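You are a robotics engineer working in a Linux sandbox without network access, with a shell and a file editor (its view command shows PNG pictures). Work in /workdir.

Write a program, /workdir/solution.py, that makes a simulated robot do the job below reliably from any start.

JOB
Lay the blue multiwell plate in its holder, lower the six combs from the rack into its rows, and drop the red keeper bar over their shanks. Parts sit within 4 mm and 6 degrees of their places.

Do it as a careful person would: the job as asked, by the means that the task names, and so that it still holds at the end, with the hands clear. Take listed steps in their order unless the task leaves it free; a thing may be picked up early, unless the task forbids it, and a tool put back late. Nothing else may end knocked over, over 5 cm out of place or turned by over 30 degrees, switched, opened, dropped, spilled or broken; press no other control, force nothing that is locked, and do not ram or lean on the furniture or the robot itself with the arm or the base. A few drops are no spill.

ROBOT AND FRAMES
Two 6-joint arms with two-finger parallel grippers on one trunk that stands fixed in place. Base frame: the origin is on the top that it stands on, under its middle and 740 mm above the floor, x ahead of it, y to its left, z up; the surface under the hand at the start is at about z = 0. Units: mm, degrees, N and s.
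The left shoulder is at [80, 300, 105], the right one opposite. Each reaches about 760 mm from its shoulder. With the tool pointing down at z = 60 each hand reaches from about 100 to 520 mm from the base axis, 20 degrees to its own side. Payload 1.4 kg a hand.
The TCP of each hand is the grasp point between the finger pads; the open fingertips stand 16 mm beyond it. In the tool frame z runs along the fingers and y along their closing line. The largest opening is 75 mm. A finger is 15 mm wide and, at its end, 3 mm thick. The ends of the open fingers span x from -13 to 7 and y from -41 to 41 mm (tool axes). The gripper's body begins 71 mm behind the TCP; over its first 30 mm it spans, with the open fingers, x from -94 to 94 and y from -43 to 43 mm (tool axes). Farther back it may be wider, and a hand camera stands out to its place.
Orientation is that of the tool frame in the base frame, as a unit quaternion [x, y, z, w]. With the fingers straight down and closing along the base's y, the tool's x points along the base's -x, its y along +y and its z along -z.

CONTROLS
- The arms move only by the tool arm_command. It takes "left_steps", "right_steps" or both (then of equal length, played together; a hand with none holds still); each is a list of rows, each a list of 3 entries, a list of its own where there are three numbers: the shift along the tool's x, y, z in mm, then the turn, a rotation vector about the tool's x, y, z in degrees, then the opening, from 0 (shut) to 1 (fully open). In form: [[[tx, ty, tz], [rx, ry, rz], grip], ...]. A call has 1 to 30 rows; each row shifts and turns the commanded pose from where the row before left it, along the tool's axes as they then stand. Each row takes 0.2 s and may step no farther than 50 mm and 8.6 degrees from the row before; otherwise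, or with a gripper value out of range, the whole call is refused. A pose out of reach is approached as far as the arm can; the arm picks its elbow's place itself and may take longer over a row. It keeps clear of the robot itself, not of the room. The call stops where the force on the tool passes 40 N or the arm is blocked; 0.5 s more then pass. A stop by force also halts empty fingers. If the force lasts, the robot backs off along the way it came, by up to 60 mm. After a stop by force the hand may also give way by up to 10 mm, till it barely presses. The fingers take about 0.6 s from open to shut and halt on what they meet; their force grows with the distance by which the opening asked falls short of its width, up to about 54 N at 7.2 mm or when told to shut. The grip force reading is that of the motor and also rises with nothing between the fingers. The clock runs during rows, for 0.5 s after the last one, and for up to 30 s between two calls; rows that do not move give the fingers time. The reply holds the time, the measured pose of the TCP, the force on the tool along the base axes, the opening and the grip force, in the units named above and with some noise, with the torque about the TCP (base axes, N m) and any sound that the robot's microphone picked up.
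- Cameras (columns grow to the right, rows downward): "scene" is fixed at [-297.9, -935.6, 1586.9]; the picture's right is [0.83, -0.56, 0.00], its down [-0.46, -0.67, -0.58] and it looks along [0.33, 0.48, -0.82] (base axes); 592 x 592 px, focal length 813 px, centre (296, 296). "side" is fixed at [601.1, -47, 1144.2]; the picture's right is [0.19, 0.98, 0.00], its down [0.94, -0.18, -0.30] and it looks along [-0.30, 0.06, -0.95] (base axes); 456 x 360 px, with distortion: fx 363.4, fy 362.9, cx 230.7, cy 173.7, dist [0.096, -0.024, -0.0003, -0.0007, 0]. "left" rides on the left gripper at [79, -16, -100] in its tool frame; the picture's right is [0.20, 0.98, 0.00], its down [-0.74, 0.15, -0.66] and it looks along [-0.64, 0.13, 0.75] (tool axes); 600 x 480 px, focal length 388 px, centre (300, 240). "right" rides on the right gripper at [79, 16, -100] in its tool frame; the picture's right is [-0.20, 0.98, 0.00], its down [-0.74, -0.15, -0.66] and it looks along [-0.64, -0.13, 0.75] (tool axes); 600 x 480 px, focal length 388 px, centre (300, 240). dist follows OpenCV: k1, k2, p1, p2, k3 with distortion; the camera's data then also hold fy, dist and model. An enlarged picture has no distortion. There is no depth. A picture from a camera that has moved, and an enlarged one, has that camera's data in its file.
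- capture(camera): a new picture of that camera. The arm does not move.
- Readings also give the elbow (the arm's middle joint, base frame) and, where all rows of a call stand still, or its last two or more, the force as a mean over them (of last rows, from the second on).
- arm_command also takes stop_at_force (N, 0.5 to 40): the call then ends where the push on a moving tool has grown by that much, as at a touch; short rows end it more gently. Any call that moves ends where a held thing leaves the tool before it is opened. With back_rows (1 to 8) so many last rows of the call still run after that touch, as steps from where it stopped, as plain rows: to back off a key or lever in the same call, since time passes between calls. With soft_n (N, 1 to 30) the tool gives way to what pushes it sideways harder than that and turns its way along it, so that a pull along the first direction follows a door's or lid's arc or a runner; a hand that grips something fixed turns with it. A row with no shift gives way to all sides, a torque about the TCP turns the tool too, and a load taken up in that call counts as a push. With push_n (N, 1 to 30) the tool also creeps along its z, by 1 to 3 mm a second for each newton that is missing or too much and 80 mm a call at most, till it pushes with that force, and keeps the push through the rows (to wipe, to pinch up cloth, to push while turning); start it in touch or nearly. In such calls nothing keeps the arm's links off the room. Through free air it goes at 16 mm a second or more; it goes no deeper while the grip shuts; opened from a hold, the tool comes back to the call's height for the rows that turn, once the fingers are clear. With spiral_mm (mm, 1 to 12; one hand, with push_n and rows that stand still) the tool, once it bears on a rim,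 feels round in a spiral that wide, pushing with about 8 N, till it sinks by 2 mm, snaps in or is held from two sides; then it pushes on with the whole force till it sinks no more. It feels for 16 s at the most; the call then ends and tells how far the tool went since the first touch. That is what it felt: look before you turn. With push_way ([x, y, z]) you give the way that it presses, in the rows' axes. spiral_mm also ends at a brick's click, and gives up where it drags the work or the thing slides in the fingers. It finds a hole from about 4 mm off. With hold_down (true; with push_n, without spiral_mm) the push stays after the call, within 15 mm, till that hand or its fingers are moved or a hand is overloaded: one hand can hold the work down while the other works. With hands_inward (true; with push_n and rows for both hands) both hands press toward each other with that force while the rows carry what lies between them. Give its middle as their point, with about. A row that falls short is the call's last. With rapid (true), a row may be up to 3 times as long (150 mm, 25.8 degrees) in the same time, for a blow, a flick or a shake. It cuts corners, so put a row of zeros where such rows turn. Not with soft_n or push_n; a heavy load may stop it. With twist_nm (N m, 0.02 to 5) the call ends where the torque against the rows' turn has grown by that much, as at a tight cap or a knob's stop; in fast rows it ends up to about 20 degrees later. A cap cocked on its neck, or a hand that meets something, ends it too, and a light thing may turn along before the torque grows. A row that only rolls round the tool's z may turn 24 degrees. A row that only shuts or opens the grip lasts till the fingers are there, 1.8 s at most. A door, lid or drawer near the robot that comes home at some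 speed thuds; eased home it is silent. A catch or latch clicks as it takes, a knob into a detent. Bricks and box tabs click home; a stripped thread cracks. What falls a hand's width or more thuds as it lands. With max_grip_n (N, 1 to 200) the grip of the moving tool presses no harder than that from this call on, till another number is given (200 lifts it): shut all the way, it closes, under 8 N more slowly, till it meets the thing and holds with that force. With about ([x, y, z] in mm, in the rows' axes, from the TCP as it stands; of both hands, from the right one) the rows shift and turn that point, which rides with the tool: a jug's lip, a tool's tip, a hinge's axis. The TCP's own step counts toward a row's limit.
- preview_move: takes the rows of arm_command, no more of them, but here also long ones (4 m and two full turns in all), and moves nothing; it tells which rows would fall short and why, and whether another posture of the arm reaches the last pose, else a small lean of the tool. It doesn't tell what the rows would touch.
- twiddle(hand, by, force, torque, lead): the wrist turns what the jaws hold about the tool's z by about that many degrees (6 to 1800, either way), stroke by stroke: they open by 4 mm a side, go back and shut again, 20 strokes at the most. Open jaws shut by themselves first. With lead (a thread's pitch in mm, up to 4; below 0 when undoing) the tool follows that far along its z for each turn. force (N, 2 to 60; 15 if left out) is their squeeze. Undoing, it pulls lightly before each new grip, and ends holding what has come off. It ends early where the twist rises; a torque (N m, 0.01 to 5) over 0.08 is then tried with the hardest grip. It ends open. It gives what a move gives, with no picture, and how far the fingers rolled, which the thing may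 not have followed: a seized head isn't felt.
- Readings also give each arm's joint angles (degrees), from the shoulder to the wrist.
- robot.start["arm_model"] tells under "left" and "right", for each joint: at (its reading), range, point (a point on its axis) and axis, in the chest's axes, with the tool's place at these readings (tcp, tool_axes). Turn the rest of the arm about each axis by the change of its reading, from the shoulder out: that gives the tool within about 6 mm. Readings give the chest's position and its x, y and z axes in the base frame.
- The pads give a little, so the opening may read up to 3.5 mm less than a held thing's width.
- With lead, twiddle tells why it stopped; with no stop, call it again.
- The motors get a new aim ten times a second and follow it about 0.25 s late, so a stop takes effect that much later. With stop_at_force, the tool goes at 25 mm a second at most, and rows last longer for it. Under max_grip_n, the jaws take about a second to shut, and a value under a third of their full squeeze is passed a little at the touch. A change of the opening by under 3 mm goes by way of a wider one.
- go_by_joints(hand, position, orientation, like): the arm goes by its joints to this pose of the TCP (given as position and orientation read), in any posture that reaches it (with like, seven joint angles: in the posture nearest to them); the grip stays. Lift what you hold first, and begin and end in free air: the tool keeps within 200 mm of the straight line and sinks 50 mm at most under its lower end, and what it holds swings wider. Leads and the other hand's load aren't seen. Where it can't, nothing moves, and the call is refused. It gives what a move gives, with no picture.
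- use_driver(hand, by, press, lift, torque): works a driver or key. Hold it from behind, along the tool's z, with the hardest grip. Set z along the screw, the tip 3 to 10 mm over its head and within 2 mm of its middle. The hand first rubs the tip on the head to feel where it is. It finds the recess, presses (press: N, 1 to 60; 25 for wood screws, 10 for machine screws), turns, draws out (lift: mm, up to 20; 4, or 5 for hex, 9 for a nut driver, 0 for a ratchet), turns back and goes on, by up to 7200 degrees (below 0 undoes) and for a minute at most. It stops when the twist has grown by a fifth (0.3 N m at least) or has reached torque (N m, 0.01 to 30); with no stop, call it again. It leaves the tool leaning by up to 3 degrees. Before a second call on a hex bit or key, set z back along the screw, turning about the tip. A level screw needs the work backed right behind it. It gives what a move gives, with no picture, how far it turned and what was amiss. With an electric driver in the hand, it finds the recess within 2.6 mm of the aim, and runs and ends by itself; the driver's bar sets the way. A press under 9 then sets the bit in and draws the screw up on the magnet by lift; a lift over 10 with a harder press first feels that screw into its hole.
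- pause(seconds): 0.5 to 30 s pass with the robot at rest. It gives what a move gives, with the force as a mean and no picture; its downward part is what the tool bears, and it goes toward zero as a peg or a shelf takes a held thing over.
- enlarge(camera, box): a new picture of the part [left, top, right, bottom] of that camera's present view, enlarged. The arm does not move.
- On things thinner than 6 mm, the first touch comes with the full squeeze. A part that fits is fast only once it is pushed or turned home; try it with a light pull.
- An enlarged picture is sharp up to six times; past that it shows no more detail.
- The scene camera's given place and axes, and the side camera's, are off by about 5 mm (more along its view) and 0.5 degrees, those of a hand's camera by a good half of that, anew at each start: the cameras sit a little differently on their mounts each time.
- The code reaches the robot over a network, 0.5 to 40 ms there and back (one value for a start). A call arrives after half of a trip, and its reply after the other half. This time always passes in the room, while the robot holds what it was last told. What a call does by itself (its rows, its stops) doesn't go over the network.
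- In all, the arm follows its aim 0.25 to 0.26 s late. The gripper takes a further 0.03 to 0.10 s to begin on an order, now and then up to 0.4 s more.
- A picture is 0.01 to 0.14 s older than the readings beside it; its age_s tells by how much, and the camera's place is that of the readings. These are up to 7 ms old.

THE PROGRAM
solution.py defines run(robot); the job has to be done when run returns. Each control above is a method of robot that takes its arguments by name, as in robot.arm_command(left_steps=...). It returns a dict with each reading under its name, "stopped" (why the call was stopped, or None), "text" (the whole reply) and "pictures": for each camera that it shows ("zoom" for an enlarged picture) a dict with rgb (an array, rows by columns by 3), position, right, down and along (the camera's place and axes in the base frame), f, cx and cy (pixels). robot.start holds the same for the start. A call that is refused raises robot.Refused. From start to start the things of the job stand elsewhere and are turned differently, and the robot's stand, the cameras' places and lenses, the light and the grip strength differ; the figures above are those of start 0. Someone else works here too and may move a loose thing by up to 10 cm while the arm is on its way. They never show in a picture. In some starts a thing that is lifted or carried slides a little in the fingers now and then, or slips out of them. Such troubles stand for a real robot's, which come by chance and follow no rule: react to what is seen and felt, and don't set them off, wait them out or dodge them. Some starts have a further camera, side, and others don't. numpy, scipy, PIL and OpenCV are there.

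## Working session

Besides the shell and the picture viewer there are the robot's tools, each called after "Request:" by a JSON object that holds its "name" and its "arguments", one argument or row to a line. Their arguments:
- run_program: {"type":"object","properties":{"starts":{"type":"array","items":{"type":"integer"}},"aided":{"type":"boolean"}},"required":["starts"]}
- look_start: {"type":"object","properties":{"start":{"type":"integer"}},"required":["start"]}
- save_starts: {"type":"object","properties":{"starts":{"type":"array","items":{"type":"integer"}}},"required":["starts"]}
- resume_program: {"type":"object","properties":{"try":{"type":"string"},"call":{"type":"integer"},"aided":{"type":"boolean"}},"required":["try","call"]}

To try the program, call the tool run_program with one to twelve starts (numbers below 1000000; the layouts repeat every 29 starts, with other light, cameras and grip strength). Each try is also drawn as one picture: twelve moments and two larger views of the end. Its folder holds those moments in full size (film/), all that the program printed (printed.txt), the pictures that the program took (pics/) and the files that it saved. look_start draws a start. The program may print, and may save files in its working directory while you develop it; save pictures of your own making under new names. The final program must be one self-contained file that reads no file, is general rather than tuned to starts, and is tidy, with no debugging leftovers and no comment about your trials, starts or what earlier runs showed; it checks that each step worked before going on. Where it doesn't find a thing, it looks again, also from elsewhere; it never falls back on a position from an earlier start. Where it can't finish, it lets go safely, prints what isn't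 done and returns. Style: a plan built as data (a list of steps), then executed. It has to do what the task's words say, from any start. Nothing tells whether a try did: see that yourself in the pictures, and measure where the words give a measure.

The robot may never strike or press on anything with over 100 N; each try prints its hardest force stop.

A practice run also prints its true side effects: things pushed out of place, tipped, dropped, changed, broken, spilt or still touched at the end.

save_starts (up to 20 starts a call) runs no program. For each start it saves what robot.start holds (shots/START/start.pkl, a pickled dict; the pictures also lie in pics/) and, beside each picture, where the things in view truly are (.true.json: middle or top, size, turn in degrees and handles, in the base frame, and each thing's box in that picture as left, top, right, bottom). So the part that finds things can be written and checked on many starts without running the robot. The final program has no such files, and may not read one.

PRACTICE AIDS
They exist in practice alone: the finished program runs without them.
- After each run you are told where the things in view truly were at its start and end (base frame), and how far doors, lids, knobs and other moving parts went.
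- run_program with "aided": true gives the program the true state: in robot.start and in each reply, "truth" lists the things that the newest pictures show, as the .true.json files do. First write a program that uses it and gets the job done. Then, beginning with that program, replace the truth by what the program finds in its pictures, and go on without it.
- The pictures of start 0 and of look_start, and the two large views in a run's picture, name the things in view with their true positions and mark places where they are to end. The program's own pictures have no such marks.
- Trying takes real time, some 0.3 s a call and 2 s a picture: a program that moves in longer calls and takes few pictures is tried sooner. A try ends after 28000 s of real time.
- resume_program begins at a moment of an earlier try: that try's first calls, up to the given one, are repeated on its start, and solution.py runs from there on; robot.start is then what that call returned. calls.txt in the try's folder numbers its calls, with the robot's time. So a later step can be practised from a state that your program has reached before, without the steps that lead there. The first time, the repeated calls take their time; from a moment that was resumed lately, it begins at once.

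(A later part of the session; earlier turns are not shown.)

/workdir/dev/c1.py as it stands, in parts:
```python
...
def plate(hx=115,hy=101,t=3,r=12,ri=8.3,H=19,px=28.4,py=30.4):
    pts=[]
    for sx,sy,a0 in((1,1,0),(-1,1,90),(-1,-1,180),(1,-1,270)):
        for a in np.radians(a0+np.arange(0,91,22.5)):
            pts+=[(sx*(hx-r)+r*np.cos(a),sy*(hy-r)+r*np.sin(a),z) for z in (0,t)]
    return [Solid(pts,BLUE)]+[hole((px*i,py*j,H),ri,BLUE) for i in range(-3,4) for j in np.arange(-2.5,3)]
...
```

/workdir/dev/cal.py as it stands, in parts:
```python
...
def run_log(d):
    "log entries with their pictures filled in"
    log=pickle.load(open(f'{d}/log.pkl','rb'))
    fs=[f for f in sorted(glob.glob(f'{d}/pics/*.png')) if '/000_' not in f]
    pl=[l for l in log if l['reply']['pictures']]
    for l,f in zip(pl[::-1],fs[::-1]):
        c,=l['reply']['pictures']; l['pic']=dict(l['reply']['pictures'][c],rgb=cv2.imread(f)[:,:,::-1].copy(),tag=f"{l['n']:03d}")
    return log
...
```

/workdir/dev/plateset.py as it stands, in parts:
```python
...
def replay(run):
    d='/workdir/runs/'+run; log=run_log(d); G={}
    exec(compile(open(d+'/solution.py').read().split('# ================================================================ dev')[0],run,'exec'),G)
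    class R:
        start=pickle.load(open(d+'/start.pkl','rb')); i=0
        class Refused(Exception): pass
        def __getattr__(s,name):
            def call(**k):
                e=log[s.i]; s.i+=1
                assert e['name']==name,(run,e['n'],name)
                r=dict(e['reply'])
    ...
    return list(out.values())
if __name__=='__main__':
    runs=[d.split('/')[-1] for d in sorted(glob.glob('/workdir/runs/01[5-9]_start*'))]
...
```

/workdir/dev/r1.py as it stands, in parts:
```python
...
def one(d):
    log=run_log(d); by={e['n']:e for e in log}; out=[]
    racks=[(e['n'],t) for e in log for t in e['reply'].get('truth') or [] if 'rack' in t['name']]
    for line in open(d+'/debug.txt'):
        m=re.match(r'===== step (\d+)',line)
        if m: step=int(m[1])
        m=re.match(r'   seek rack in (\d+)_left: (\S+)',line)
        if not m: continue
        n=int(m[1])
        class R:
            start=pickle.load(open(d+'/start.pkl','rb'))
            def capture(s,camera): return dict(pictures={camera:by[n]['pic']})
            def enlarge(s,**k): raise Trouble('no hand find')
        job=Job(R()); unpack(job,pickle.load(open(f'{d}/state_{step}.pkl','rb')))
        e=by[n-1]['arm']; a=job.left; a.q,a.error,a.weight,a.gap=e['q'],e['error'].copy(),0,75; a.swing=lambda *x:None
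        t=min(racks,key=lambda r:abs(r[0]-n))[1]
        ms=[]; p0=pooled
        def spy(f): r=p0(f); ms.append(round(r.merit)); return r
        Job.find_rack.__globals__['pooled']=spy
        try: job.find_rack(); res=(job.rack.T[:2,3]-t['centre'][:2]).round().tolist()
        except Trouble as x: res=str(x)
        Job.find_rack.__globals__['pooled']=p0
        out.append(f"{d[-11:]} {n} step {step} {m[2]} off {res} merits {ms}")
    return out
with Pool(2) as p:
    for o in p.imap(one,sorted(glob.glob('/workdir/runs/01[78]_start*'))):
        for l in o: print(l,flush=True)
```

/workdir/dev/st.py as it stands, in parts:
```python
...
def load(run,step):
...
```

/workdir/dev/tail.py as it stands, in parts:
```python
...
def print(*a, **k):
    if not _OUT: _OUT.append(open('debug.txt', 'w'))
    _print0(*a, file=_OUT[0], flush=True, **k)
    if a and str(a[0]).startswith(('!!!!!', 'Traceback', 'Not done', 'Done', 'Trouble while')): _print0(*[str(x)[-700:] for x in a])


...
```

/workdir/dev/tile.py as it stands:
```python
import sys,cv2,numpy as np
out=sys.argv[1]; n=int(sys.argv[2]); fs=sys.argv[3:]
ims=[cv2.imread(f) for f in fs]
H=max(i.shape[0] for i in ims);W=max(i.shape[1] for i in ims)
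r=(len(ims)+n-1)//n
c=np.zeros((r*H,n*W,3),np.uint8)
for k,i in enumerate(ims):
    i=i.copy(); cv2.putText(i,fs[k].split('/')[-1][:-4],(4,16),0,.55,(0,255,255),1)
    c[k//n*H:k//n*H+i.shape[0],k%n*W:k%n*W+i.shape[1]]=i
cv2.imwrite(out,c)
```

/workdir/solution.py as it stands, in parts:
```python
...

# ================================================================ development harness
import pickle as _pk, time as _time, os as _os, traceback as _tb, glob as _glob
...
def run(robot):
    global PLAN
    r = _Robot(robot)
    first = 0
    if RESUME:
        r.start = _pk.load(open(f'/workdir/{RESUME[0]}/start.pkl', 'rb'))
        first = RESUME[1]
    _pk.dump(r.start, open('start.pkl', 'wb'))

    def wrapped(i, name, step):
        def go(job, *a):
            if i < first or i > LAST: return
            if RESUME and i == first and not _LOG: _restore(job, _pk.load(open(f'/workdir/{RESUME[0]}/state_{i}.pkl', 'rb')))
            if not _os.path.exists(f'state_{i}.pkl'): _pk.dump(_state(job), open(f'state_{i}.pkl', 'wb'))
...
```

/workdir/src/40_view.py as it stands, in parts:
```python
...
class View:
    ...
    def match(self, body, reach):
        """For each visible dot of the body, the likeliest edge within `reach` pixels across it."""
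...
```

Request:
{"name": "run_program", "arguments": {
  "starts": [70,71,73,74,75,76,77,87,88,89,90,91],
  "aided": true
}}

```text
start 70: the program ran to its end; ended at 482 s after 333 calls; force stops 0; side effects: none; picture: runs/019_start70/film.png
truly, at the start (base frame, mm): blue multiwell plate middle [368.0, -399.0, 44.0], turned -91.0 degrees; slim pipette comb middle [427.0, 157.0, 81.0], turned 7.0 degrees; slim pipette comb middle [422.0, 199.0, 81.0], turned 7.0 degrees; slim pipette comb middle [417.0, 240.0, 81.0], turned 7.0 degrees; slim pipette comb middle [411.0, 282.0, 81.0], turned 7.0 degrees; slim pipette comb middle [406.0, 324.0, 81.0], turned 7.0 degrees; slim pipette comb middle [400.0, 365.0, 81.0], turned 7.0 degrees; keeper bar middle [368.0, -569.0, 7.0], turned 75.0 degrees; rest block middle [368.0, -399.0, 17.0], turned -91.0 degrees; six-row rack middle [414.0, 259.0, 23.0], turned 7.0 degrees; leaflet middle [604.0, -121.0, 142.0], turned -96.0 degrees; tube case middle [638.0, -497.0, 43.0], turned -89.0 degrees; plate case middle [638.0, 353.0, 43.0], turned -91.0 degrees
truly, at the end (base frame, mm): blue multiwell plate middle [308.0, -73.0, 86.0], turned -90.0 degrees; slim pipette comb middle [385.0, -73.0, 79.0], turned -90.0 degrees; slim pipette comb middle [355.0, -73.0, 79.0], turned -90.0 degrees; slim pipette comb middle [324.0, -73.0, 79.0], turned -90.0 degrees; slim pipette comb middle [294.0, -73.0, 79.0], turned -90.0 degrees; slim pipette comb middle [264.0, -72.0, 79.0], turned -90.0 degrees; slim pipette comb middle [234.0, -73.0, 79.0], turned -90.0 degrees; keeper bar middle [309.0, -73.0, 127.0], turned 90.0 degrees; rest block middle [368.0, -399.0, 17.0], turned -91.0 degrees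; six-row rack middle [414.0, 259.0, 23.0], turned 7.0 degrees
!!!!! step 5 call 142: the held thing left the tool
Done: plate, six combs and keeper bar are in place.

start 71: the program ran to its end; ended at 419 s after 291 calls; force stops 0; side effects: none; picture: runs/019_start71/film.png
truly, at the start (base frame, mm): blue multiwell plate middle [405.0, -350.0, 44.0], turned -75.0 degrees; slim pipette comb middle [334.0, 169.0, 81.0], turned -25.0 degrees; slim pipette comb middle [351.0, 207.0, 81.0], turned -25.0 degrees; slim pipette comb middle [369.0, 246.0, 81.0], turned -25.0 degrees; slim pipette comb middle [386.0, 284.0, 81.0], turned -25.0 degrees; slim pipette comb middle [404.0, 322.0, 81.0], turned -25.0 degrees; slim pipette comb middle [421.0, 360.0, 81.0], turned -25.0 degrees; keeper bar middle [228.0, -455.0, 7.0], turned -174.0 degrees; rest block middle [405.0, -350.0, 17.0], turned -75.0 degrees; six-row rack middle [377.0, 263.0, 23.0], turned -25.0 degrees; tube case middle [638.0, -497.0, 43.0], turned -89.0 degrees; leaflet middle [649.0, -74.0, 142.0], turned -89.0 degrees; plate case middle [638.0, 353.0, 43.0], turned -91.0 degrees
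truly, at the end (base frame, mm): blue multiwell plate middle [309.0, -72.0, 86.0], turned -90.0 degrees; slim pipette comb middle [385.0, -71.0, 79.0], turned -90.0 degrees; slim pipette comb middle [355.0, -72.0, 79.0], turned -90.0 degrees; slim pipette comb middle [325.0, -72.0, 79.0], turned -90.0 degrees; slim pipette comb middle [295.0, -72.0, 79.0], turned -90.0 degrees; slim pipette comb middle [265.0, -72.0, 79.0], turned -90.0 degrees; slim pipette comb middle [234.0, -72.0, 79.0], turned -90.0 degrees; keeper bar middle [310.0, -71.0, 127.0], turned -90.0 degrees; rest block middle [405.0, -350.0, 17.0], turned -75.0 degrees; six-row rack middle [377.0, 263.0, 23.0], turned -25.0 degrees
Done: plate, six combs and keeper bar are in place.

start 73: the program ran to its end; ended at 473 s after 357 calls; force stops 0; side effects: none; picture: runs/019_start73/film.png
truly, at the start (base frame, mm): blue multiwell plate middle [313.0, -296.0, 44.0], turned -56.0 degrees; slim pipette comb middle [319.0, 233.0, 81.0], turned -21.0 degrees; slim pipette comb middle [335.0, 272.0, 81.0], turned -21.0 degrees; slim pipette comb middle [349.0, 311.0, 81.0], turned -21.0 degrees; slim pipette comb middle [364.0, 351.0, 81.0], turned -21.0 degrees; slim pipette comb middle [378.0, 390.0, 81.0], turned -21.0 degrees; slim pipette comb middle [393.0, 429.0, 81.0], turned -21.0 degrees; keeper bar middle [317.0, -456.0, 7.0], turned 90.0 degrees; rest block middle [313.0, -296.0, 17.0], turned -56.0 degrees; six-row rack middle [356.0, 329.0, 23.0], turned -21.0 degrees; tube case middle [638.0, -447.0, 43.0], turned -89.0 degrees; plate case middle [638.0, 403.0, 43.0], turned -92.0 degrees; leaflet middle [621.0, -56.0, 142.0], turned -85.0 degrees
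truly, at the end (base frame, mm): blue multiwell plate middle [309.0, -23.0, 86.0], turned -90.0 degrees; slim pipette comb middle [385.0, -23.0, 79.0], turned -90.0 degrees; slim pipette comb middle [356.0, -23.0, 79.0], turned -90.0 degrees; slim pipette comb middle [325.0, -23.0, 79.0], turned -90.0 degrees; slim pipette comb middle [294.0, -23.0, 79.0], turned -89.0 degrees; slim pipette comb middle [265.0, -23.0, 79.0], turned -90.0 degrees; slim pipette comb middle [233.0, -23.0, 79.0], turned -89.0 degrees; keeper bar middle [309.0, -22.0, 127.0], turned 90.0 degrees; rest block middle [313.0, -296.0, 17.0], turned -56.0 degrees; six-row rack middle [356.0, 329.0, 23.0], turned -21.0 degrees
!!!!! step 5 call 164: the comb 3 won't line up with its place
Done: plate, six combs and keeper bar are in place.

start 74: the program ran to its end; ended at 474 s after 338 calls; force stops 0; side effects: none; picture: runs/019_start74/film.png
truly, at the start (base frame, mm): blue multiwell plate middle [320.0, -317.0, 44.0], turned -91.0 degrees; slim pipette comb middle [247.0, 195.0, 81.0], turned -16.0 degrees; slim pipette comb middle [259.0, 235.0, 81.0], turned -16.0 degrees; slim pipette comb middle [270.0, 277.0, 81.0], turned -16.0 degrees; slim pipette comb middle [282.0, 317.0, 81.0], turned -16.0 degrees; slim pipette comb middle [294.0, 357.0, 81.0], turned -16.0 degrees; slim pipette comb middle [305.0, 394.0, 81.0], turned -16.0 degrees; keeper bar middle [228.0, -549.0, 7.0], turned -156.0 degrees; six-row rack middle [275.0, 295.0, 23.0], turned -16.0 degrees; rest block middle [320.0, -317.0, 17.0], turned -91.0 degrees; tube case middle [588.0, -497.0, 43.0], turned -89.0 degrees; leaflet middle [569.0, -48.0, 142.0], turned -84.0 degrees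; plate case middle [588.0, 353.0, 43.0], turned -92.0 degrees
truly, at the end (base frame, mm): blue multiwell plate middle [258.0, -73.0, 86.0], turned -90.0 degrees; slim pipette comb middle [335.0, -74.0, 79.0], turned -90.0 degrees; slim pipette comb middle [304.0, -73.0, 79.0], turned -89.0 degrees; slim pipette comb middle [274.0, -74.0, 79.0], turned -90.0 degrees; slim pipette comb middle [243.0, -74.0, 79.0], turned -90.0 degrees; slim pipette comb middle [213.0, -74.0, 79.0], turned -90.0 degrees; slim pipette comb middle [183.0, -74.0, 79.0], turned -90.0 degrees; keeper bar middle [259.0, -74.0, 127.0], turned -90.0 degrees; rest block middle [320.0, -317.0, 17.0], turned -91.0 degrees; six-row rack middle [275.0, 295.0, 23.0], turned -16.0 degrees
Done: plate, six combs and keeper bar are in place.

start 75: the simulator could not run this start; take another

start 76: the program ran to its end; ended at 432 s after 297 calls; force stops 0; side effects: none; picture: runs/019_start76/film.png
truly, at the start (base frame, mm): blue multiwell plate middle [362.0, -322.0, 44.0], turned -107.0 degrees; slim pipette comb middle [372.0, 109.0, 81.0], turned 4.0 degrees; slim pipette comb middle [369.0, 151.0, 81.0], turned 4.0 degrees; slim pipette comb middle [366.0, 193.0, 81.0], turned 4.0 degrees; slim pipette comb middle [363.0, 235.0, 81.0], turned 4.0 degrees; slim pipette comb middle [360.0, 277.0, 81.0], turned 4.0 degrees; slim pipette comb middle [357.0, 319.0, 81.0], turned 4.0 degrees; keeper bar middle [236.0, -561.0, 7.0], turned 24.0 degrees; rest block middle [362.0, -322.0, 17.0], turned -107.0 degrees; six-row rack middle [364.0, 212.0, 23.0], turned 4.0 degrees; plate case middle [588.0, 353.0, 43.0], turned -91.0 degrees; tube case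 middle [588.0, -497.0, 43.0], turned -89.0 degrees; leaflet middle [601.0, -75.0, 142.0], turned -90.0 degrees
truly, at the end (base frame, mm): blue multiwell plate middle [259.0, -73.0, 86.0], turned -90.0 degrees; slim pipette comb middle [336.0, -73.0, 79.0], turned -90.0 degrees; slim pipette comb middle [305.0, -73.0, 79.0], turned -90.0 degrees; slim pipette comb middle [275.0, -74.0, 79.0], turned -90.0 degrees; slim pipette comb middle [245.0, -73.0, 79.0], turned -90.0 degrees; slim pipette comb middle [214.0, -73.0, 79.0], turned -90.0 degrees; slim pipette comb middle [184.0, -74.0, 79.0], turned -90.0 degrees; keeper bar middle [260.0, -74.0, 127.0], turned 90.0 degrees; rest block middle [362.0, -322.0, 17.0], turned -107.0 degrees; six-row rack middle [364.0, 212.0, 23.0], turned 4.0 degrees
Done: plate, six combs and keeper bar are in place.

start 77: the program ran to its end; ended at 500 s after 318 calls; force stops 0; side effects: none; picture: runs/019_start77/film.png
truly, at the start (base frame, mm): blue multiwell plate middle [310.0, -348.0, 44.0], turned -86.0 degrees; slim pipette comb middle [363.0, 202.0, 81.0], turned 28.0 degrees; slim pipette comb middle [343.0, 239.0, 81.0], turned 28.0 degrees; slim pipette comb middle [324.0, 276.0, 81.0], turned 28.0 degrees; slim pipette comb middle [304.0, 313.0, 81.0], turned 28.0 degrees; slim pipette comb middle [285.0, 351.0, 81.0], turned 28.0 degrees; slim pipette comb middle [265.0, 388.0, 81.0], turned 28.0 degrees; keeper bar middle [319.0, -509.0, 7.0], turned -113.0 degrees; rest block middle [310.0, -348.0, 17.0], turned -86.0 degrees; six-row rack middle [315.0, 293.0, 23.0], turned 28.0 degrees; plate case middle [638.0, 353.0, 43.0], turned -91.0 degrees; leaflet middle [601.0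, -75.0, 142.0], turned -89.0 degrees; tube case middle [638.0, -497.0, 43.0], turned -88.0 degrees
truly, at the end (base frame, mm): blue multiwell plate middle [308.0, -73.0, 86.0], turned -90.0 degrees; slim pipette comb middle [385.0, -73.0, 79.0], turned -90.0 degrees; slim pipette comb middle [355.0, -73.0, 79.0], turned -90.0 degrees; slim pipette comb middle [324.0, -74.0, 79.0], turned -90.0 degrees; slim pipette comb middle [292.0, 184.0, 57.0], turned 8.0 degrees; slim pipette comb middle [294.0, -74.0, 79.0], turned -90.0 degrees; slim pipette comb middle [264.0, -74.0, 79.0], turned -90.0 degrees; keeper bar middle [319.0, -509.0, 7.0], turned -113.0 degrees; rest block middle [310.0, -348.0, 17.0], turned -86.0 degrees; six-row rack middle [315.0, 293.0, 23.0], turned 28.0 degrees
!!!!! step 6 call 168: the held thing left the tool
!!!!! step 8 call 250: the comb 6 isn't where it was
!!!!! step 8 call 264: the rack is nowhere to be seen
!!!!! step 8 call 277: the rack is nowhere to be seen
!!!!! step 8 call 290: the rack is nowhere to be seen
!!!!! step 8 call 303: the rack is nowhere to be seen
!!!!! step 8 call 316: the rack is nowhere to be seen
Not done: lower comb 6 into its row; drop the keeper bar over the shanks; take the hands clear; see that all is in place

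start 87: the program ran to its end; ended at 445 s after 315 calls; force stops 0; side effects: none; picture: runs/019_start87/film.png
truly, at the start (base frame, mm): blue multiwell plate middle [284.0, -337.0, 44.0], turned -52.0 degrees; slim pipette comb middle [426.0, 188.0, 81.0], turned 2.0 degrees; slim pipette comb middle [424.0, 230.0, 81.0], turned 2.0 degrees; slim pipette comb middle [422.0, 272.0, 81.0], turned 2.0 degrees; slim pipette comb middle [421.0, 314.0, 81.0], turned 2.0 degrees; slim pipette comb middle [419.0, 356.0, 81.0], turned 2.0 degrees; slim pipette comb middle [417.0, 398.0, 81.0], turned 2.0 degrees; keeper bar middle [235.0, -504.0, 7.0], turned 66.0 degrees; six-row rack middle [422.0, 291.0, 23.0], turned 2.0 degrees; rest block middle [284.0, -337.0, 17.0], turned -52.0 degrees; tube case middle [638.0, -447.0, 43.0], turned -89.0 degrees; plate case middle [638.0, 403.0, 43.0], turned -91.0 degrees; leaflet middle [645.0, 13.0, 142.0], turned -88.0 degrees
truly, at the end (base frame, mm): blue multiwell plate middle [308.0, -23.0, 86.0], turned -90.0 degrees; slim pipette comb middle [385.0, -23.0, 79.0], turned -90.0 degrees; slim pipette comb middle [354.0, -22.0, 79.0], turned -90.0 degrees; slim pipette comb middle [324.0, -23.0, 79.0], turned -90.0 degrees; slim pipette comb middle [294.0, -23.0, 79.0], turned -90.0 degrees; slim pipette comb middle [263.0, -23.0, 79.0], turned -90.0 degrees; slim pipette comb middle [233.0, -22.0, 79.0], turned -90.0 degrees; keeper bar middle [309.0, -23.0, 127.0], turned 90.0 degrees; rest block middle [284.0, -337.0, 17.0], turned -52.0 degrees; six-row rack middle [422.0, 291.0, 23.0], turned 2.0 degrees
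Done: plate, six combs and keeper bar are in place.

start 88: the program ran to its end; ended at 487 s after 352 calls; force stops 0; side effects: none; picture: runs/019_start88/film.png
truly, at the start (base frame, mm): blue multiwell plate middle [405.0, -284.0, 44.0], turned -77.0 degrees; slim pipette comb middle [365.0, 203.0, 81.0], turned -9.0 degrees; slim pipette comb middle [371.0, 244.0, 81.0], turned -9.0 degrees; slim pipette comb middle [377.0, 283.0, 81.0], turned -9.0 degrees; slim pipette comb middle [384.0, 327.0, 81.0], turned -9.0 degrees; slim pipette comb middle [390.0, 369.0, 81.0], turned -9.0 degrees; slim pipette comb middle [396.0, 411.0, 81.0], turned -9.0 degrees; keeper bar middle [449.0, -497.0, 7.0], turned -165.0 degrees; rest block middle [405.0, -284.0, 17.0], turned -77.0 degrees; six-row rack middle [380.0, 305.0, 23.0], turned -9.0 degrees; tube case middle [638.0, -447.0, 43.0], turned -89.0 degrees; leaflet middle [630.0, -83.0, 142.0], turned -89.0 degrees; plate case middle [638.0, 403.0, 43.0], turned -91.0 degrees
truly, at the end (base frame, mm): blue multiwell plate middle [309.0, -23.0, 86.0], turned -90.0 degrees; slim pipette comb middle [386.0, -23.0, 79.0], turned -90.0 degrees; slim pipette comb middle [355.0, -23.0, 79.0], turned -90.0 degrees; slim pipette comb middle [325.0, -23.0, 79.0], turned -90.0 degrees; slim pipette comb middle [294.0, -24.0, 79.0], turned -90.0 degrees; slim pipette comb middle [265.0, -23.0, 79.0], turned -90.0 degrees; slim pipette comb middle [234.0, -23.0, 79.0], turned -90.0 degrees; keeper bar middle [310.0, -23.0, 127.0], turned -90.0 degrees; rest block middle [405.0, -284.0, 17.0], turned -77.0 degrees; six-row rack middle [380.0, 305.0, 23.0], turned -9.0 degrees
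!!!!! step 6 call 200: the comb 4 won't line up with its place
!!!!! step 9 call 303: the keeper bar isn't where it was
Done: plate, six combs and keeper bar are in place.

start 89: the program ran to its end; ended at 485 s after 339 calls; force stops 0; side effects: none; picture: runs/019_start89/film.png
truly, at the start (base frame, mm): blue multiwell plate middle [297.0, -258.0, 44.0], turned -110.0 degrees; slim pipette comb middle [335.0, 192.0, 81.0], turned -25.0 degrees; slim pipette comb middle [353.0, 230.0, 81.0], turned -25.0 degrees; slim pipette comb middle [371.0, 269.0, 81.0], turned -25.0 degrees; slim pipette comb middle [388.0, 307.0, 81.0], turned -25.0 degrees; slim pipette comb middle [406.0, 345.0, 81.0], turned -25.0 degrees; slim pipette comb middle [424.0, 383.0, 81.0], turned -25.0 degrees; keeper bar middle [375.0, -457.0, 7.0], turned 36.0 degrees; rest block middle [297.0, -258.0, 17.0], turned -110.0 degrees; six-row rack middle [379.0, 286.0, 23.0], turned -25.0 degrees; tube case middle [638.0, -447.0, 43.0], turned -89.0 degrees; leaflet middle [642.0, 0.0, 142.0], turned -89.0 degrees; plate case middle [638.0, 403.0, 43.0], turned -91.0 degrees
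truly, at the end (base frame, mm): blue multiwell plate middle [309.0, -23.0, 86.0], turned -90.0 degrees; slim pipette comb middle [385.0, -24.0, 79.0], turned -90.0 degrees; slim pipette comb middle [355.0, -24.0, 79.0], turned -90.0 degrees; slim pipette comb middle [325.0, -23.0, 79.0], turned -90.0 degrees; slim pipette comb middle [294.0, -24.0, 79.0], turned -90.0 degrees; slim pipette comb middle [263.0, -24.0, 79.0], turned -90.0 degrees; slim pipette comb middle [234.0, -24.0, 79.0], turned -90.0 degrees; keeper bar middle [310.0, -23.0, 127.0], turned 90.0 degrees; rest block middle [297.0, -258.0, 17.0], turned -110.0 degrees; six-row rack middle [379.0, 286.0, 23.0], turned -25.0 degrees
!!!!! step 3 call 55: the held thing left the tool
!!!!! step 6 call 183: the held thing left the tool
Done: plate, six combs and keeper bar are in place.

start 90: the program ran to its end; ended at 426 s after 300 calls; force stops 0; side effects: none; picture: runs/019_start90/film.png
truly, at the start (base frame, mm): blue multiwell plate middle [348.0, -333.0, 44.0], turned -101.0 degrees; slim pipette comb middle [311.0, 137.0, 81.0], turned 5.0 degrees; slim pipette comb middle [307.0, 179.0, 81.0], turned 5.0 degrees; slim pipette comb middle [303.0, 217.0, 81.0], turned 5.0 degrees; slim pipette comb middle [299.0, 263.0, 81.0], turned 5.0 degrees; slim pipette comb middle [296.0, 305.0, 81.0], turned 5.0 degrees; slim pipette comb middle [291.0, 346.0, 81.0], turned 5.0 degrees; keeper bar middle [332.0, -527.0, 7.0], turned -35.0 degrees; six-row rack middle [301.0, 240.0, 23.0], turned 5.0 degrees; rest block middle [348.0, -333.0, 17.0], turned -101.0 degrees; leaflet middle [576.0, -140.0, 142.0], turned -90.0 degrees; plate case middle [588.0, 353.0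, 43.0], turned -91.0 degrees; tube case middle [588.0, -497.0, 43.0], turned -88.0 degrees
truly, at the end (base frame, mm): blue multiwell plate middle [258.0, -73.0, 86.0], turned -90.0 degrees; slim pipette comb middle [335.0, -74.0, 79.0], turned -90.0 degrees; slim pipette comb middle [305.0, -74.0, 79.0], turned -90.0 degrees; slim pipette comb middle [274.0, -74.0, 79.0], turned -90.0 degrees; slim pipette comb middle [244.0, -74.0, 79.0], turned -90.0 degrees; slim pipette comb middle [214.0, -74.0, 79.0], turned -90.0 degrees; slim pipette comb middle [183.0, -74.0, 79.0], turned -90.0 degrees; keeper bar middle [258.0, -74.0, 127.0], turned -90.0 degrees; rest block middle [348.0, -333.0, 17.0], turned -101.0 degrees; six-row rack middle [301.0, 240.0, 23.0], turned 5.0 degrees; leaflet middle [576.0, -140.0, 142.0], turned -90.0 degrees
Done: plate, six combs and keeper bar are in place.

start 91: the program ran to its end; ended at 475 s after 339 calls; force stops 0; side effects: none; picture: runs/019_start91/film.png
truly, at the start (base frame, mm): blue multiwell plate middle [330.0, -283.0, 44.0], turned -94.0 degrees; slim pipette comb middle [316.0, 228.0, 81.0], turned 12.0 degrees; slim pipette comb middle [306.0, 269.0, 81.0], turned 12.0 degrees; slim pipette comb middle [297.0, 310.0, 81.0], turned 12.0 degrees; slim pipette comb middle [288.0, 351.0, 81.0], turned 12.0 degrees; slim pipette comb middle [279.0, 392.0, 81.0], turned 12.0 degrees; slim pipette comb middle [270.0, 433.0, 81.0], turned 12.0 degrees; keeper bar middle [475.0, -382.0, 7.0], turned -8.0 degrees; rest block middle [330.0, -283.0, 17.0], turned -94.0 degrees; six-row rack middle [293.0, 328.0, 23.0], turned 12.0 degrees; plate case middle [638.0, 403.0, 43.0],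 turned -91.0 degrees; tube case middle [638.0, -447.0, 43.0], turned -89.0 degrees; leaflet middle [581.0, -34.0, 142.0], turned -88.0 degrees
truly, at the end (base frame, mm): blue multiwell plate middle [309.0, -22.0, 86.0], turned -90.0 degrees; slim pipette comb middle [386.0, -23.0, 79.0], turned -90.0 degrees; slim pipette comb middle [356.0, -23.0, 79.0], turned -90.0 degrees; slim pipette comb middle [324.0, -22.0, 79.0], turned -90.0 degrees; slim pipette comb middle [294.0, -23.0, 79.0], turned -90.0 degrees; slim pipette comb middle [264.0, -23.0, 79.0], turned -90.0 degrees; slim pipette comb middle [234.0, -23.0, 79.0], turned -90.0 degrees; keeper bar middle [310.0, -23.0, 127.0], turned 90.0 degrees; rest block middle [330.0, -283.0, 17.0], turned -94.0 degrees; six-row rack middle [293.0, 328.0, 23.0], turned 12.0 degrees; leaflet middle [581.0, -34.0, 142.0], turned -88.0 degrees
Done: plate, six combs and keeper bar are in place.
```

```bash
cd /workdir && awk '/===== step 6/{f=1} f' runs/019_start77/debug.txt | grep -v 'error\|_left: comb.*cam \[\|      comb' | cut -c1-150 | head -32; ls runs/019_start77/o_1[67]*; python dev/tile.py v/t0.png 2 $(ls runs/019_start77/o_17*left_s*.jpg | head -2)
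```

```text
===== step 6 lower comb 4 into its row (after call 157)
158 t=231.0 l at [287.6 298.  225.1] miss [ 1.5 -3.   1.3 -0.1 -0.4 -0.8] gap 40.3 F [-0.3, -0.1, 0.3]  
159 t=232.1 l at [272.7 288.8 201.4] miss [ 1.  -1.   1.4  0.   0.2 -0.2] gap 40.3 F [0.4, 0.1, 1.5]  
   seek comb 4 in 160_left: 153/0.77 [309.9 311.2 12.8 | -1.4 -0.7 27.5] off [ 3.7 -5.5  4.8 -0.9 -1.2 -0.5] 2.2s
161 t=234.8 l at [297.1 308.6 164.6] miss [ 0.8 -0.3  1.7  0.3 -0.3  0.2] gap 40.3 F [0.9, -1.3, 0.5]  
   seek comb 4 in 162_left: 147/0.78 [304.4 315.4 7.5 | -0.3 -0.3 27.7] off [ 0.1  1.7 -0.5  0.3 -0.2  0.2] 1.7s
163 t=236.6 l at [295.9 309.2 162.8] miss [ 0.9 -0.1 -0.1 -0.2  0.2 -0.2] gap 40.3 F [0.5, -0.6, 0.3]  
   fit 162_leftF: stray comb 15/0.13 | cam 
      stray comb [324.6 277.8 7.0 | -0.6 0.2 26.9] 
164 t=238.0 l at [301.3 312.4 142.2] miss [ 0.8 -1.   1.2 -0.1 -0.1 -0.2] gap 40.3 F [0.3, -0.1, 0.7]  
165 t=239.6 l at [301.6 312.6 142.2] miss [ 1.1 -0.7  1.2 -0.2 -0.2 -0.2] gap 15.1 F [0.2, -1.4, 1.3]  
166 t=242.3 l at [300.2 312.6 244.4] miss [-1.7  0.7  0.2 -0.1  0.   0.1] gap 15.1 F [0.6, 0.2, -3.5]  
   fit 167_left: comb 4 140/0.78 | cam 
168 t=246.5 l at [242.3 186.3 251.8] miss [0. 0. 0. 0. 0. 0.] gap 0.0 F [-0.2, -1.2, 0.3] stopped in row 10 (left hand): the held thing left the tool;
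!!!!! step 6 call 168: the held thing left the tool
Trouble: the left arm was stopped: stopped in row 10 (left hand): the held thing left the tool; the commanded pose is now the measured one
169 t=248.0 l at [243.  186.2 254.8] miss [-0.1  0.1  0.1 -0.   0.   0.1] gap 20.0 F [-0.6, -0.6, -0.6]  
170 t=250.2 l at [176.1  86.9 226.8] miss [ 1.5  0.8  0.8 -0.  -0.3  1. ] gap 74.8 F [-0.5, -0.3, 1.0]  
171 t=251.2 r at [ 173.4 -234.9  227. ] miss [-0.1 -1.   1.   0.3  0.1 -0.2] gap 74.8 F [0.8, -1.2, 0.5]  
===== step 6 lower comb 4 into its row (after call 171)
   fit 172_right: holder 188/0.82 | cam [ 0.2  0.1 -0.1  0.1 -0.  -0.1]
   fit 172_right: comb 4 63/0.22 | cam 
   fit 173_zoom: comb 4 7/0.13 | cam 
174 t=254.8 l at [181.7 297.1 216.2] miss [ 1.7 -0.8  1.2  0.1 -0.6  0.1] gap 74.8 F [0.8, -0.7, 0.8]  
   seek rack in 175_left: 261/0.46 [309.5 294.0 -3.5 | 0.5 1.3 27.3] off [-3.1 -1.4 -3.5 -0.2  1.3 -0.2] 1.9s
   seek rack in 176_zoom: 466/0.62 [322.9 295.4 -3.2 | -0.3 -0.3 27.3] off [10.3 -0.1 -3.2 -0.1 -0.4 -0.3] 2.7s
   fit 176_zoom: comb 4 37/0.11 | cam 
   fit 176_zoom: comb 5 14/0.04 | cam 
   fit 176_zoom: comb 6 23/0.07 | cam 
   fit 176_zoom: comb 4 22/0.06 | cam 
   fit 176_zoom: comb 5 23/0.07 | cam 
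   fit 176_zoom: comb 6 49/0.16 | cam 
runs/019_start77/o_160_left.jpg
runs/019_start77/o_160_left_sc.jpg
runs/019_start77/o_162_left.jpg
runs/019_start77/o_162_leftF.jpg
runs/019_start77/o_162_left_sc.jpg
runs/019_start77/o_167_left.jpg
runs/019_start77/o_172_right.jpg
runs/019_start77/o_173_zoom.jpg
runs/019_start77/o_175_left_sr.jpg
runs/019_start77/o_176_zoom.jpg
runs/019_start77/o_176_zoom_sr.jpg
runs/019_start77/o_179_left.jpg
runs/019_start77/o_179_left_sc.jpg
```

View /workdir/v/t0.png

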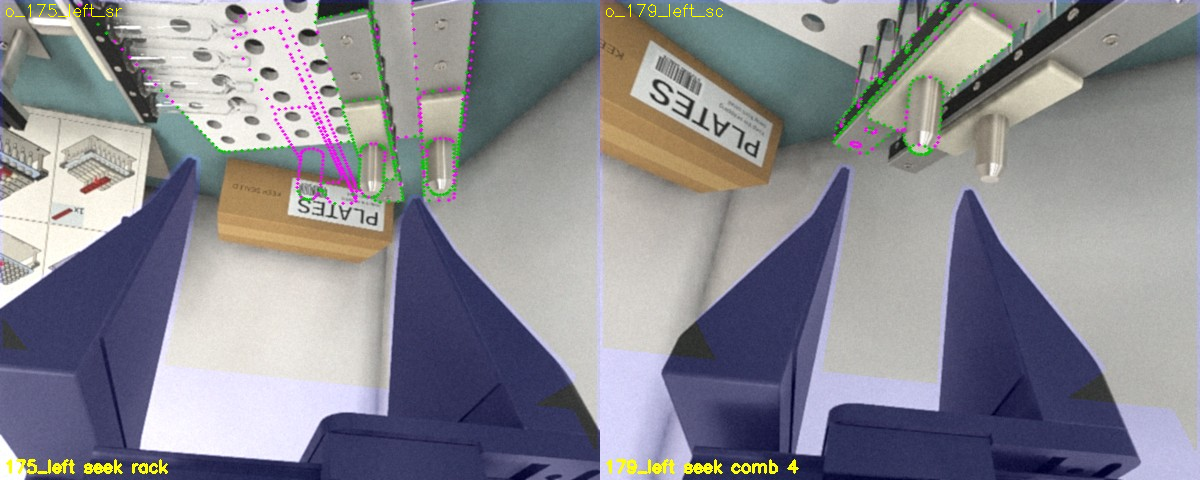

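```bash
cd /workdir && python - <<'EOF'
import re,glob,numpy as np
n=0
for d in sorted(glob.glob('runs/01[4-9]_start*')):
    take={}; n+=1; out=[]
    for line in open(d+'/debug.txt'):
        m=re.match(r'===== step (\d+)',line)
        if m: step=int(m[1])
        m=re.match(r'\s*(\d+) t=(\S+) ([lr]) at \[(.*?)\].* gap (\S+) ',line)
        if not m: continue
        p=np.array(m[4].split(),float); g=float(m[5]); s=m[3]; t=float(m[2])
        if g<5 and s in take and take[s]:
            t0,p0=take[s]; out.append(f's{step}:{t-t0:.0f}s/{np.hypot(*(p-p0)[:2]):.0f}/{(p-p0)[2]:.0f}'); take[s]=None
        elif s in take and take[s] and g>take.get(s+'g',0)+4: take[s]=None
        elif not take.get(s) and 10<g<35 and take.get(s+'last',0)-g>2.5 and take.get(s+'last')<60: take[s]=(t,p); take[s+'g']=g
        take[s+'last']=g
    if out: print(d[5:],*out)
print(n,'runs')
EOF
grep -B70 'step 5 call 164' runs/019_start73/debug.txt | grep -E '^[0-9]+ t=|      comb 3' | cut -c1-130 | uniq | tail -14;echo;  grep -B170 'step 6 call 200' runs/019_start88/debug.txt | grep -E '^[0-9]+ t=' | cut -c1-130 | tail -14
```

```text
014_start0 s3:2s/3/70 s4:2s/2/73 s7:2s/4/71
014_start11 s4:2s/3/58 s5:2s/2/71
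014_start2 s9:2s/2/100
015_start13 s5:2s/3/67
015_start17 s3:2s/3/86 s6:3s/2/110
015_start4 s6:2s/4/60
017_start41 s2:2s/2/75 s3:2s/5/83
018_start45 s3:2s/5/99 s7:2s/5/86 s9:2s/3/96
018_start64 s2:2s/13/76
018_start66 s6:2s/2/75 s6:2s/4/84 s7:2s/2/63 s7:2s/3/64
019_start70 s5:2s/1/85
019_start77 s6:7s/140/110
019_start89 s3:3s/3/112 s6:3s/3/110
68 runs
      comb 3 [333.9 -20.4 102.4 | 0.3 0.1 -89.6] truth off [ 6.5  2.5 -0.6] yaw 0.4 tilt 0
      comb 3 [333.9 -20.4 102.4 | 0.4 0.1 -89.5] truth off [ 6.4  2.5 -0.6] yaw 0.5 tilt 0
      comb 3 [331.3 -22.8 103.2 | 0.5 -0.0 -90.1] truth off [3.7 0.2 0.2] yaw -0.1 tilt 0
      comb 3 [334.1 -20.3 102.3 | 0.3 0.0 -89.7] truth off [ 6.7  2.7 -0.7] yaw 0.3 tilt 0
157 t=211.0 l at [330.7 -18.  235.4] miss [ 1.  -0.3 -0.1 -0.   0.1 -0. ] gap 15.1 F [0.0, 0.0, -2.0]  
      comb 3 [333.9 -20.3 102.3 | 0.3 0.1 -89.5] truth off [ 6.5  2.6 -0.7] yaw 0.5 tilt 0
      comb 3 [333.9 -20.3 102.3 | 0.3 0.1 -89.4] truth off [ 6.4  2.5 -0.7] yaw 0.6 tilt 0
      comb 3 [331.4 -22.8 103.2 | 0.6 -0.0 -89.9] truth off [3.6 0.2 0.2] yaw 0.1 tilt 0
      comb 3 [334.0 -20.2 102.2 | 0.3 0.0 -89.6] truth off [ 6.7  2.7 -0.8] yaw 0.4 tilt 0
161 t=215.1 l at [330.9 -17.8 235.4] miss [ 1.2 -0.  -0.2 -0.   0.1  0.1] gap 15.1 F [0.7, -0.3, -2.1]  
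      comb 3 [333.9 -20.3 102.2 | 0.3 0.1 -89.4] truth off [ 6.4  2.6 -0.8] yaw 0.6 tilt 0
      comb 3 [331.2 -22.9 103.1 | 0.5 -0.0 -90.0] truth off [3.6 0.1 0.1] yaw 0.0 tilt 0
      comb 3 [334.0 -20.2 102.2 | 0.3 0.0 -89.6] truth off [ 6.6  2.7 -0.8] yaw 0.4 tilt 0

171 t=231.6 l at [387.7 334.1 139.9] miss [ 0.2 -0.  -1.1 -0.1 -0.1 -0.2] gap 40.3 F [0.2, 0.1, 0.1]  
172 t=233.1 l at [387.7 334.  139.9] miss [ 0.2 -0.1 -1.1 -0.1 -0.1 -0.2] gap 15.2 F [-0.6, -0.4, 0.4]  
173 t=235.8 l at [383.8 333.  244.6] miss [-3.8  0.8  2.5 -0.1  0.  -0.1] gap 15.2 F [-1.6, -0.4, -3.6]  
175 t=243.4 l at [270.6 -16.8 244.1] miss [-4.4  2.   2.8 -0.   0.2  0.2] gap 15.2 F [0.2, 0.1, -2.8]  
179 t=248.6 l at [294.4 -15.4 236.9] miss [-5.1  3.2  2.9  0.6  0.4  0.4] gap 15.2 F [-2.4, 1.4, -3.8]  
180 t=249.5 l at [299.3 -18.8 237.6] miss [-0.3 -0.2  3.5 -0.4 -0.3  0.1] gap 15.2 F [0.4, 0.6, -1.8]  
181 t=250.4 l at [299.4 -17.8 234.6] miss [-0.2  0.8  0.5 -0.2 -0.1 -0.2] gap 15.2 F [-0.2, -0.4, -1.6]  
185 t=255.2 l at [299.5 -17.9 233.8] miss [-0.1  0.7 -0.2 -0.2 -0.3 -0.2] gap 15.2 F [0.3, 0.9, -2.2]  
189 t=259.7 l at [299.3 -18.3 233.8] miss [-0.3  0.3 -0.2 -0.1 -0.2 -0.3] gap 15.2 F [-0.9, 0.7, -1.1]  
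193 t=264.2 l at [299.3 -18.6 232.4] miss [-0.2 -0.  -1.7 -0.   0.2 -0.3] gap 15.2 F [-1.8, 1.8, -3.1]  
194 t=265.1 l at [299.3 -19.1 232.8] miss [-0.2 -0.5 -1.3 -0.1  0.1 -0.3] gap 15.2 F [-0.9, -0.3, -3.9]  
195 t=266.1 l at [299.4 -18.9 234.5] miss [-0.1 -0.3  0.4 -0.2  0.1 -0.3] gap 15.2 F [-0.8, 0.9, -3.1]  
196 t=267.0 l at [300.  -18.4 234.5] miss [ 0.5  0.2  0.4  0.1 -0.3  0.2] gap 15.2 F [-0.3, 0.1, -2.1]  
197 t=267.9 l at [299.5 -18.5 234.2] miss [ 0.   0.1  0.1  0.1 -0.3  0.2] gap 15.2 F [1.7, -0.1, -1.1]  
```

```bash
cd /workdir && awk '/^157 t=/{f=1} /^161 t=/{exit} f' runs/019_start73/debug.txt | cut -c1-175; echo; awk '/^189 t=/{f=1} /^193 t=/{exit} f' runs/019_start88/debug.txt | grep -v 'fit ' | cut -c1-175; grep -h 'plate \[' runs/019_start88/debug.txt | sed -n '20,60p' | awk 'NR%4==0' | cut -c1-100
```

```text
157 t=211.0 l at [330.7 -18.  235.4] miss [ 1.  -0.3 -0.1 -0.   0.1 -0. ] gap 15.1 F [0.0, 0.0, -2.0]  
   fit 158_left: comb 3 198/0.83 | cam 
   fit 159_right: holder 199/0.82 | cam [ 0.  0. -0. -0. -0.  0.]
      right error [ 0.1 -0.2  0.3 -1.3  1.2  0.3 -1.6  3.3]
   seek comb 3 in 159_right: 323/0.92 [333.4 -20.8 102.4 | 0.4 0.1 -89.5] off [-0.3 -0.   0.2  0.  -0.  -0. ] 1.5s
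   fit 159_right: comb 3 324/0.92 | cam 
   fit 160_zoom: comb 3 34/0.85 | cam 
   fit 158_left: comb 3 198/0.83, holder 7/1.00, plate 17/0.65, comb 1 0/0.00, comb 2 0/0.00 | cam [0.1 0.3 0.1 0.  0.  0.1]
      comb 3 [333.9 -20.3 102.3 | 0.3 0.1 -89.5] truth off [ 6.5  2.6 -0.7] yaw 0.5 tilt 0
   fit 159_right: comb 3 324/0.92 | cam 
   fit 160_zoom: comb 3 34/0.85 | cam 
   fit 158_left: comb 3 198/0.83, holder 7/1.00, plate 17/0.65, comb 1 0/0.00, comb 2 0/0.00 | cam [ 0.5  0.3 -0.1  0.   0.1  0.1]
      comb 3 [333.9 -20.3 102.3 | 0.3 0.1 -89.4] truth off [ 6.4  2.5 -0.7] yaw 0.6 tilt 0
   fit 159_right: comb 3 310/0.89 | cam 
   fit 160_zoom: comb 3 7/0.13 | cam 
   fit 158_left: comb 3 185/0.76, holder 7/1.00, plate 12/0.46, comb 1 0/0.00, comb 2 0/0.00 | cam [ 3.   2.9 -1.6  0.6  0.3  0. ]
      comb 3 [331.4 -22.8 103.2 | 0.6 -0.0 -89.9] truth off [3.6 0.2 0.2] yaw 0.1 tilt 0
   fit 159_right: comb 3 320/0.92 | cam 
   fit 160_zoom: comb 3 30/0.77 | cam 
   fit 158_left: comb 3 198/0.83, holder 7/1.00, plate 17/0.65, comb 1 0/0.00, comb 2 0/0.00 | cam [-4.  -4.2  3.2 -0.1  0.1 -0.1]
      comb 3 [334.0 -20.2 102.2 | 0.3 0.0 -89.6] truth off [ 6.7  2.7 -0.8] yaw 0.4 tilt 0
   fit 159_right: holder 199/0.82, plate 105/0.88, comb 1 50/0.60, comb 2 161/0.72, comb 3 324/0.92 | cam [ 0.3 -0.   0.   0.   0.1  0. ]
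   fit 160_zoom: holder 144/0.81, plate 192/0.86, comb 1 30/0.83, comb 2 10/0.91, comb 3 33/0.82 | cam [-0.1  0.1 -0.  -0.  -0.  -0. ]
   fit 158_left: holder 7/1.00, plate 17/0.65, comb 1 0/0.00, comb 2 0/0.00, comb 3 198/0.83 | cam [ 0.1 -0.1 -0.   0.   0.  -0. ]
      left error [-0.1 -0.5  0.2 -0.2  2.7  1.3 -0.2 -3.5]

189 t=259.7 l at [299.3 -18.3 233.8] miss [-0.3  0.3 -0.2 -0.1 -0.2 -0.3] gap 15.2 F [-0.9, 0.7, -1.1]  
      comb 4 [301.8 -19.9 101.9 | 0.3 0.1 -89.7] truth off [ 5.5  1.9 -0.1] yaw 0.3 tilt 0
      right error [ 0.1  0.2  0.3 -0.2  3.3 -1.   2.7  5.1]
   seek comb 4 in 191_right: 263/0.85 [302.8 -20.2 102.2 | 0.9 -0.0 -89.5] off [ 1.  -0.2  0.3 -0.2 -0.7  0.2] 1.0s
      comb 4 [302.5 -20.2 102.0 | 0.5 -0.1 -89.8] truth off [5.9 1.8 0. ] yaw 0.2 tilt 0
      comb 4 [302.6 -20.3 102.0 | 0.6 -0.1 -89.7] truth off [5.8 1.8 0. ] yaw 0.3 tilt 0
      comb 4 [302.4 -20.5 102.2 | 0.7 -0.0 -89.6] truth off [5.5 1.5 0.2] yaw 0.4 tilt 0
      comb 4 [302.7 -20.1 101.9 | 0.5 -0.1 -89.8] truth off [ 6.1  2.  -0.1] yaw 0.2 tilt 0
      left error [ 0.5 -0.7 -0.1 -3.3  0.9 -2.2 -7.9 -0.4]
      plate [316.2 -18.7 98.1 | 0.2 0.7 -89.4] truth off [  4.2  -1.8 -16.4] yaw 0.6 tilt 1
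      plate [318.5 -14.4 114.3 | 1.1 0.6 -89.7] truth off [ 6.4  2.5 -0.2] yaw 0.3 tilt 1
      plate [315.0 -19.0 94.0 | 0.4 0.1 -89.6] truth off [7.  2.  0.5] yaw 0.4 tilt 0
      plate [314.7 -20.7 89.5 | 3.8 -1.8 -85.3] truth off [ 6.1  0.5 -4. ] yaw 4.7 tilt 0
      plate [315.0 -18.9 76.8 | 0.2 0.4 -89.5] truth off [  7.    2.  -16.7] yaw 0.5 tilt 0
      plate [314.5 -18.7 94.1 | 0.2 -0.0 -89.4] truth off [6.5 2.3 0.6] yaw 0.6 tilt 0
      plate [314.5 -19.2 93.8 | -0.2 -0.3 -89.5] truth off [6.6 1.8 0.3] yaw 0.5 tilt 0
      plate [314.5 -20.9 89.2 | 3.3 -2.1 -85.2] truth off [ 5.9  0.4 -4.3] yaw 4.8 tilt 0
      plate [314.3 -19.3 76.6 | -0.4 0.0 -89.4] truth off [  6.4   1.7 -16.9] yaw 0.6 tilt 0
      plate [314.4 -19.4 94.4 | -0.5 -0.2 -89.1] truth off [6.5 1.6 0.9] yaw 0.9 tilt 0
```

```bash
cd /workdir/dev && cat > rp.py <<'EOF'
"replay a logged run from a step with its own code; hook(G) may patch things"
import sys,pickle,numpy as np
from cal import run_log
class End(BaseException): pass
def replay(run,step,hook,last=None):
    d='/workdir/runs/'+run; log=run_log(d); G={}
    exec(compile(open(d+'/solution.py').read().split('# ================================================================ dev')[0],run,'exec'),G)
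    st=pickle.load(open(f'{d}/state_{step}.pkl','rb'))
    class R:
        start=pickle.load(open(d+'/start.pkl','rb')); i=st['n']
        class Refused(Exception): pass
        def __getattr__(s,name):
            def call(**k):
                if last and s.i>=last: raise End
                e=log[s.i]; s.i+=1
                assert e['name']==name,(run,e['n'],name)
                r=dict(e['reply'])
                if 'pic' in e: r['pictures']={c:e['pic'] for c in r['pictures']}
                return r
            return call
    job=G['Job'](R())
    bodies={b.name:b for b in [job.holder,job.plate,job.rack,job.bar]+job.combs}
    un=lambda p: bodies[p[1]] if p[0]=='B' else [bodies[n] for n in p[1]] if p[0]=='L' else p[1]
    for n,T in st['T'].items(): bodies[n].T=T
    for a in (job.left,job.right): a.__dict__.update({k:un(v) for k,v in st['arms'][a.side].items()})
    job.__dict__.update({k:un(v) for k,v in st['job'].items()})
    hook(G,job); name,f,*a=G['PLAN'][step]
    try: G['attempt'](job,f,a)
    except End: pass
    return job
if __name__=='__main__':
    np.set_printoptions(suppress=True,precision=1,linewidth=200)
    def hook(G,job):
        off=G['Part'].off
        def spy(s,goal):
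            r=off(s,goal); print(job.robot.i,s.name,np.round(r,1),G['between'](goal,s.T),'plate',job.plate.T[:3,3],G['turn_of'](job.plate.T@G['level'](0,0,0,90))); return r
        G['Part'].off=spy
    replay(sys.argv[1],int(sys.argv[2]),hook)
EOF
OMP_NUM_THREADS=1 python rp.py 019_start73 5; OMP_NUM_THREADS=1 python rp.py 019_start88 6
```

```text
141 comb 3 [399.7 105.2] [ 15.4 333.1 104.5  -0.6   0.   69.2] plate [315.7 -20.7  76.2] [ 0.  -0.2  0.3]
152 comb 3 [2.1 1.5] [ 1.8 -0.1 -1.5  0.   0.2 -0.2] plate [315.7 -20.7  76.2] [ 0.  -0.2  0.3]
156 comb 3 [3.  0.7] [ 2.8  0.1 -0.6  0.1 -0.1  0.1] plate [315.7 -20.7  76.2] [ 0.  -0.2  0.3]
160 comb 3 [3.  0.8] [ 2.7  0.2 -0.7  0.1 -0.   0.2] plate [315.7 -20.7  76.2] [ 0.  -0.2  0.3]
164 comb 3 [3.1 0.8] [ 2.7  0.1 -0.7  0.1 -0.1  0.2] plate [315.7 -20.7  76.2] [ 0.  -0.2  0.3]
Trouble: the comb 3 won't line up with its place
166 comb 3 [ 3.2 96.2] [ 2.7  0.1 96.1  0.  -0.1  0.3] plate [315.7 -20.7  76.2] [ 0.  -0.2  0.3]
173 comb 3 [2.4 0.9] [ 2.  -0.6 -0.8 -0.1  0.   0.3] plate [315.7 -20.7  76.2] [ 0.  -0.3  0.3]
177 comb 3 [2.5 0.9] [ 2.1 -0.7 -0.8 -0.1  0.   0.3] plate [315.7 -20.7  76.2] [ 0.  -0.3  0.3]
181 comb 3 [2.7 0.9] [ 2.1 -0.6 -0.8 -0.1 -0.   0.3] plate [315.7 -20.7  76.2] [ 0.  -0.3  0.3]
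188 comb 3 [2.2 1.3] [ 1.5  1.5 -0.8  0.4  0.  -0.1] plate [315.7 -20.7  76.3] [ 0.  -0.3  0.4]
194 comb 3 [1.4 0.6] [ 1.3 -0.2 -0.5  0.  -0.2  0.1] plate [315.7 -20.7  76.3] [ 0.  -0.3  0.4]
199 comb 3 [1.  0.6] [ 0.8 -0.3 -0.6 -0.   0.1 -0.1] plate [315.7 -20.7  76.3] [ 0.  -0.3  0.4]
174 comb 4 [458.9 107.1] [ 86.3 353.6 106.7  -0.4   0.1  81.3] plate [315.4 -20.7  76.1] [-0.1 -0.1  0.3]
184 comb 4 [2.1 0.5] [ 1.8  0.6  0.4 -0.1 -0.3 -0.2] plate [315.3 -20.8  76.1] [-0.1 -0.1  0.3]
188 comb 4 [2.4 0.6] [ 2.1  0.6 -0.6 -0.  -0.3 -0.2] plate [315.3 -20.7  76.1] [-0.1 -0.1  0.3]
192 comb 4 [2.4 0.8] [ 2.3  0.8 -0.7  0.  -0.4 -0. ] plate [315.3 -20.8  76.1] [-0.1 -0.1  0.3]
200 comb 4 [3.8 1.1] [ 3.1  1.2 -0.7  0.3 -0.4  0.4] plate [315.3 -20.8  76.1] [-0.1 -0.1  0.3]
Trouble: the comb 4 won't line up with its place
202 comb 4 [ 3.8 96.9] [ 2.4  1.9 96.1  0.5 -0.1  0.6] plate [315.3 -20.8  76.1] [-0.1 -0.1  0.3]
211 comb 4 [1.4 0.9] [ 1.  -0.4 -0.9 -0.   0.1  0.3] plate [315.3 -20.7  76.1] [-0.1 -0.1  0.2]
217 comb 4 [1.6 1.3] [ 0.7 -0.9  0.7  0.4 -0.5  0.4] plate [315.3 -20.7  76.1] [-0.1 -0.1  0.2]
222 comb 4 [1.3 1. ] [ 0.4 -0.9  0.5  0.4 -0.2  0.4] plate [315.3 -20.7  76.1] [-0.1 -0.1  0.2]
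```

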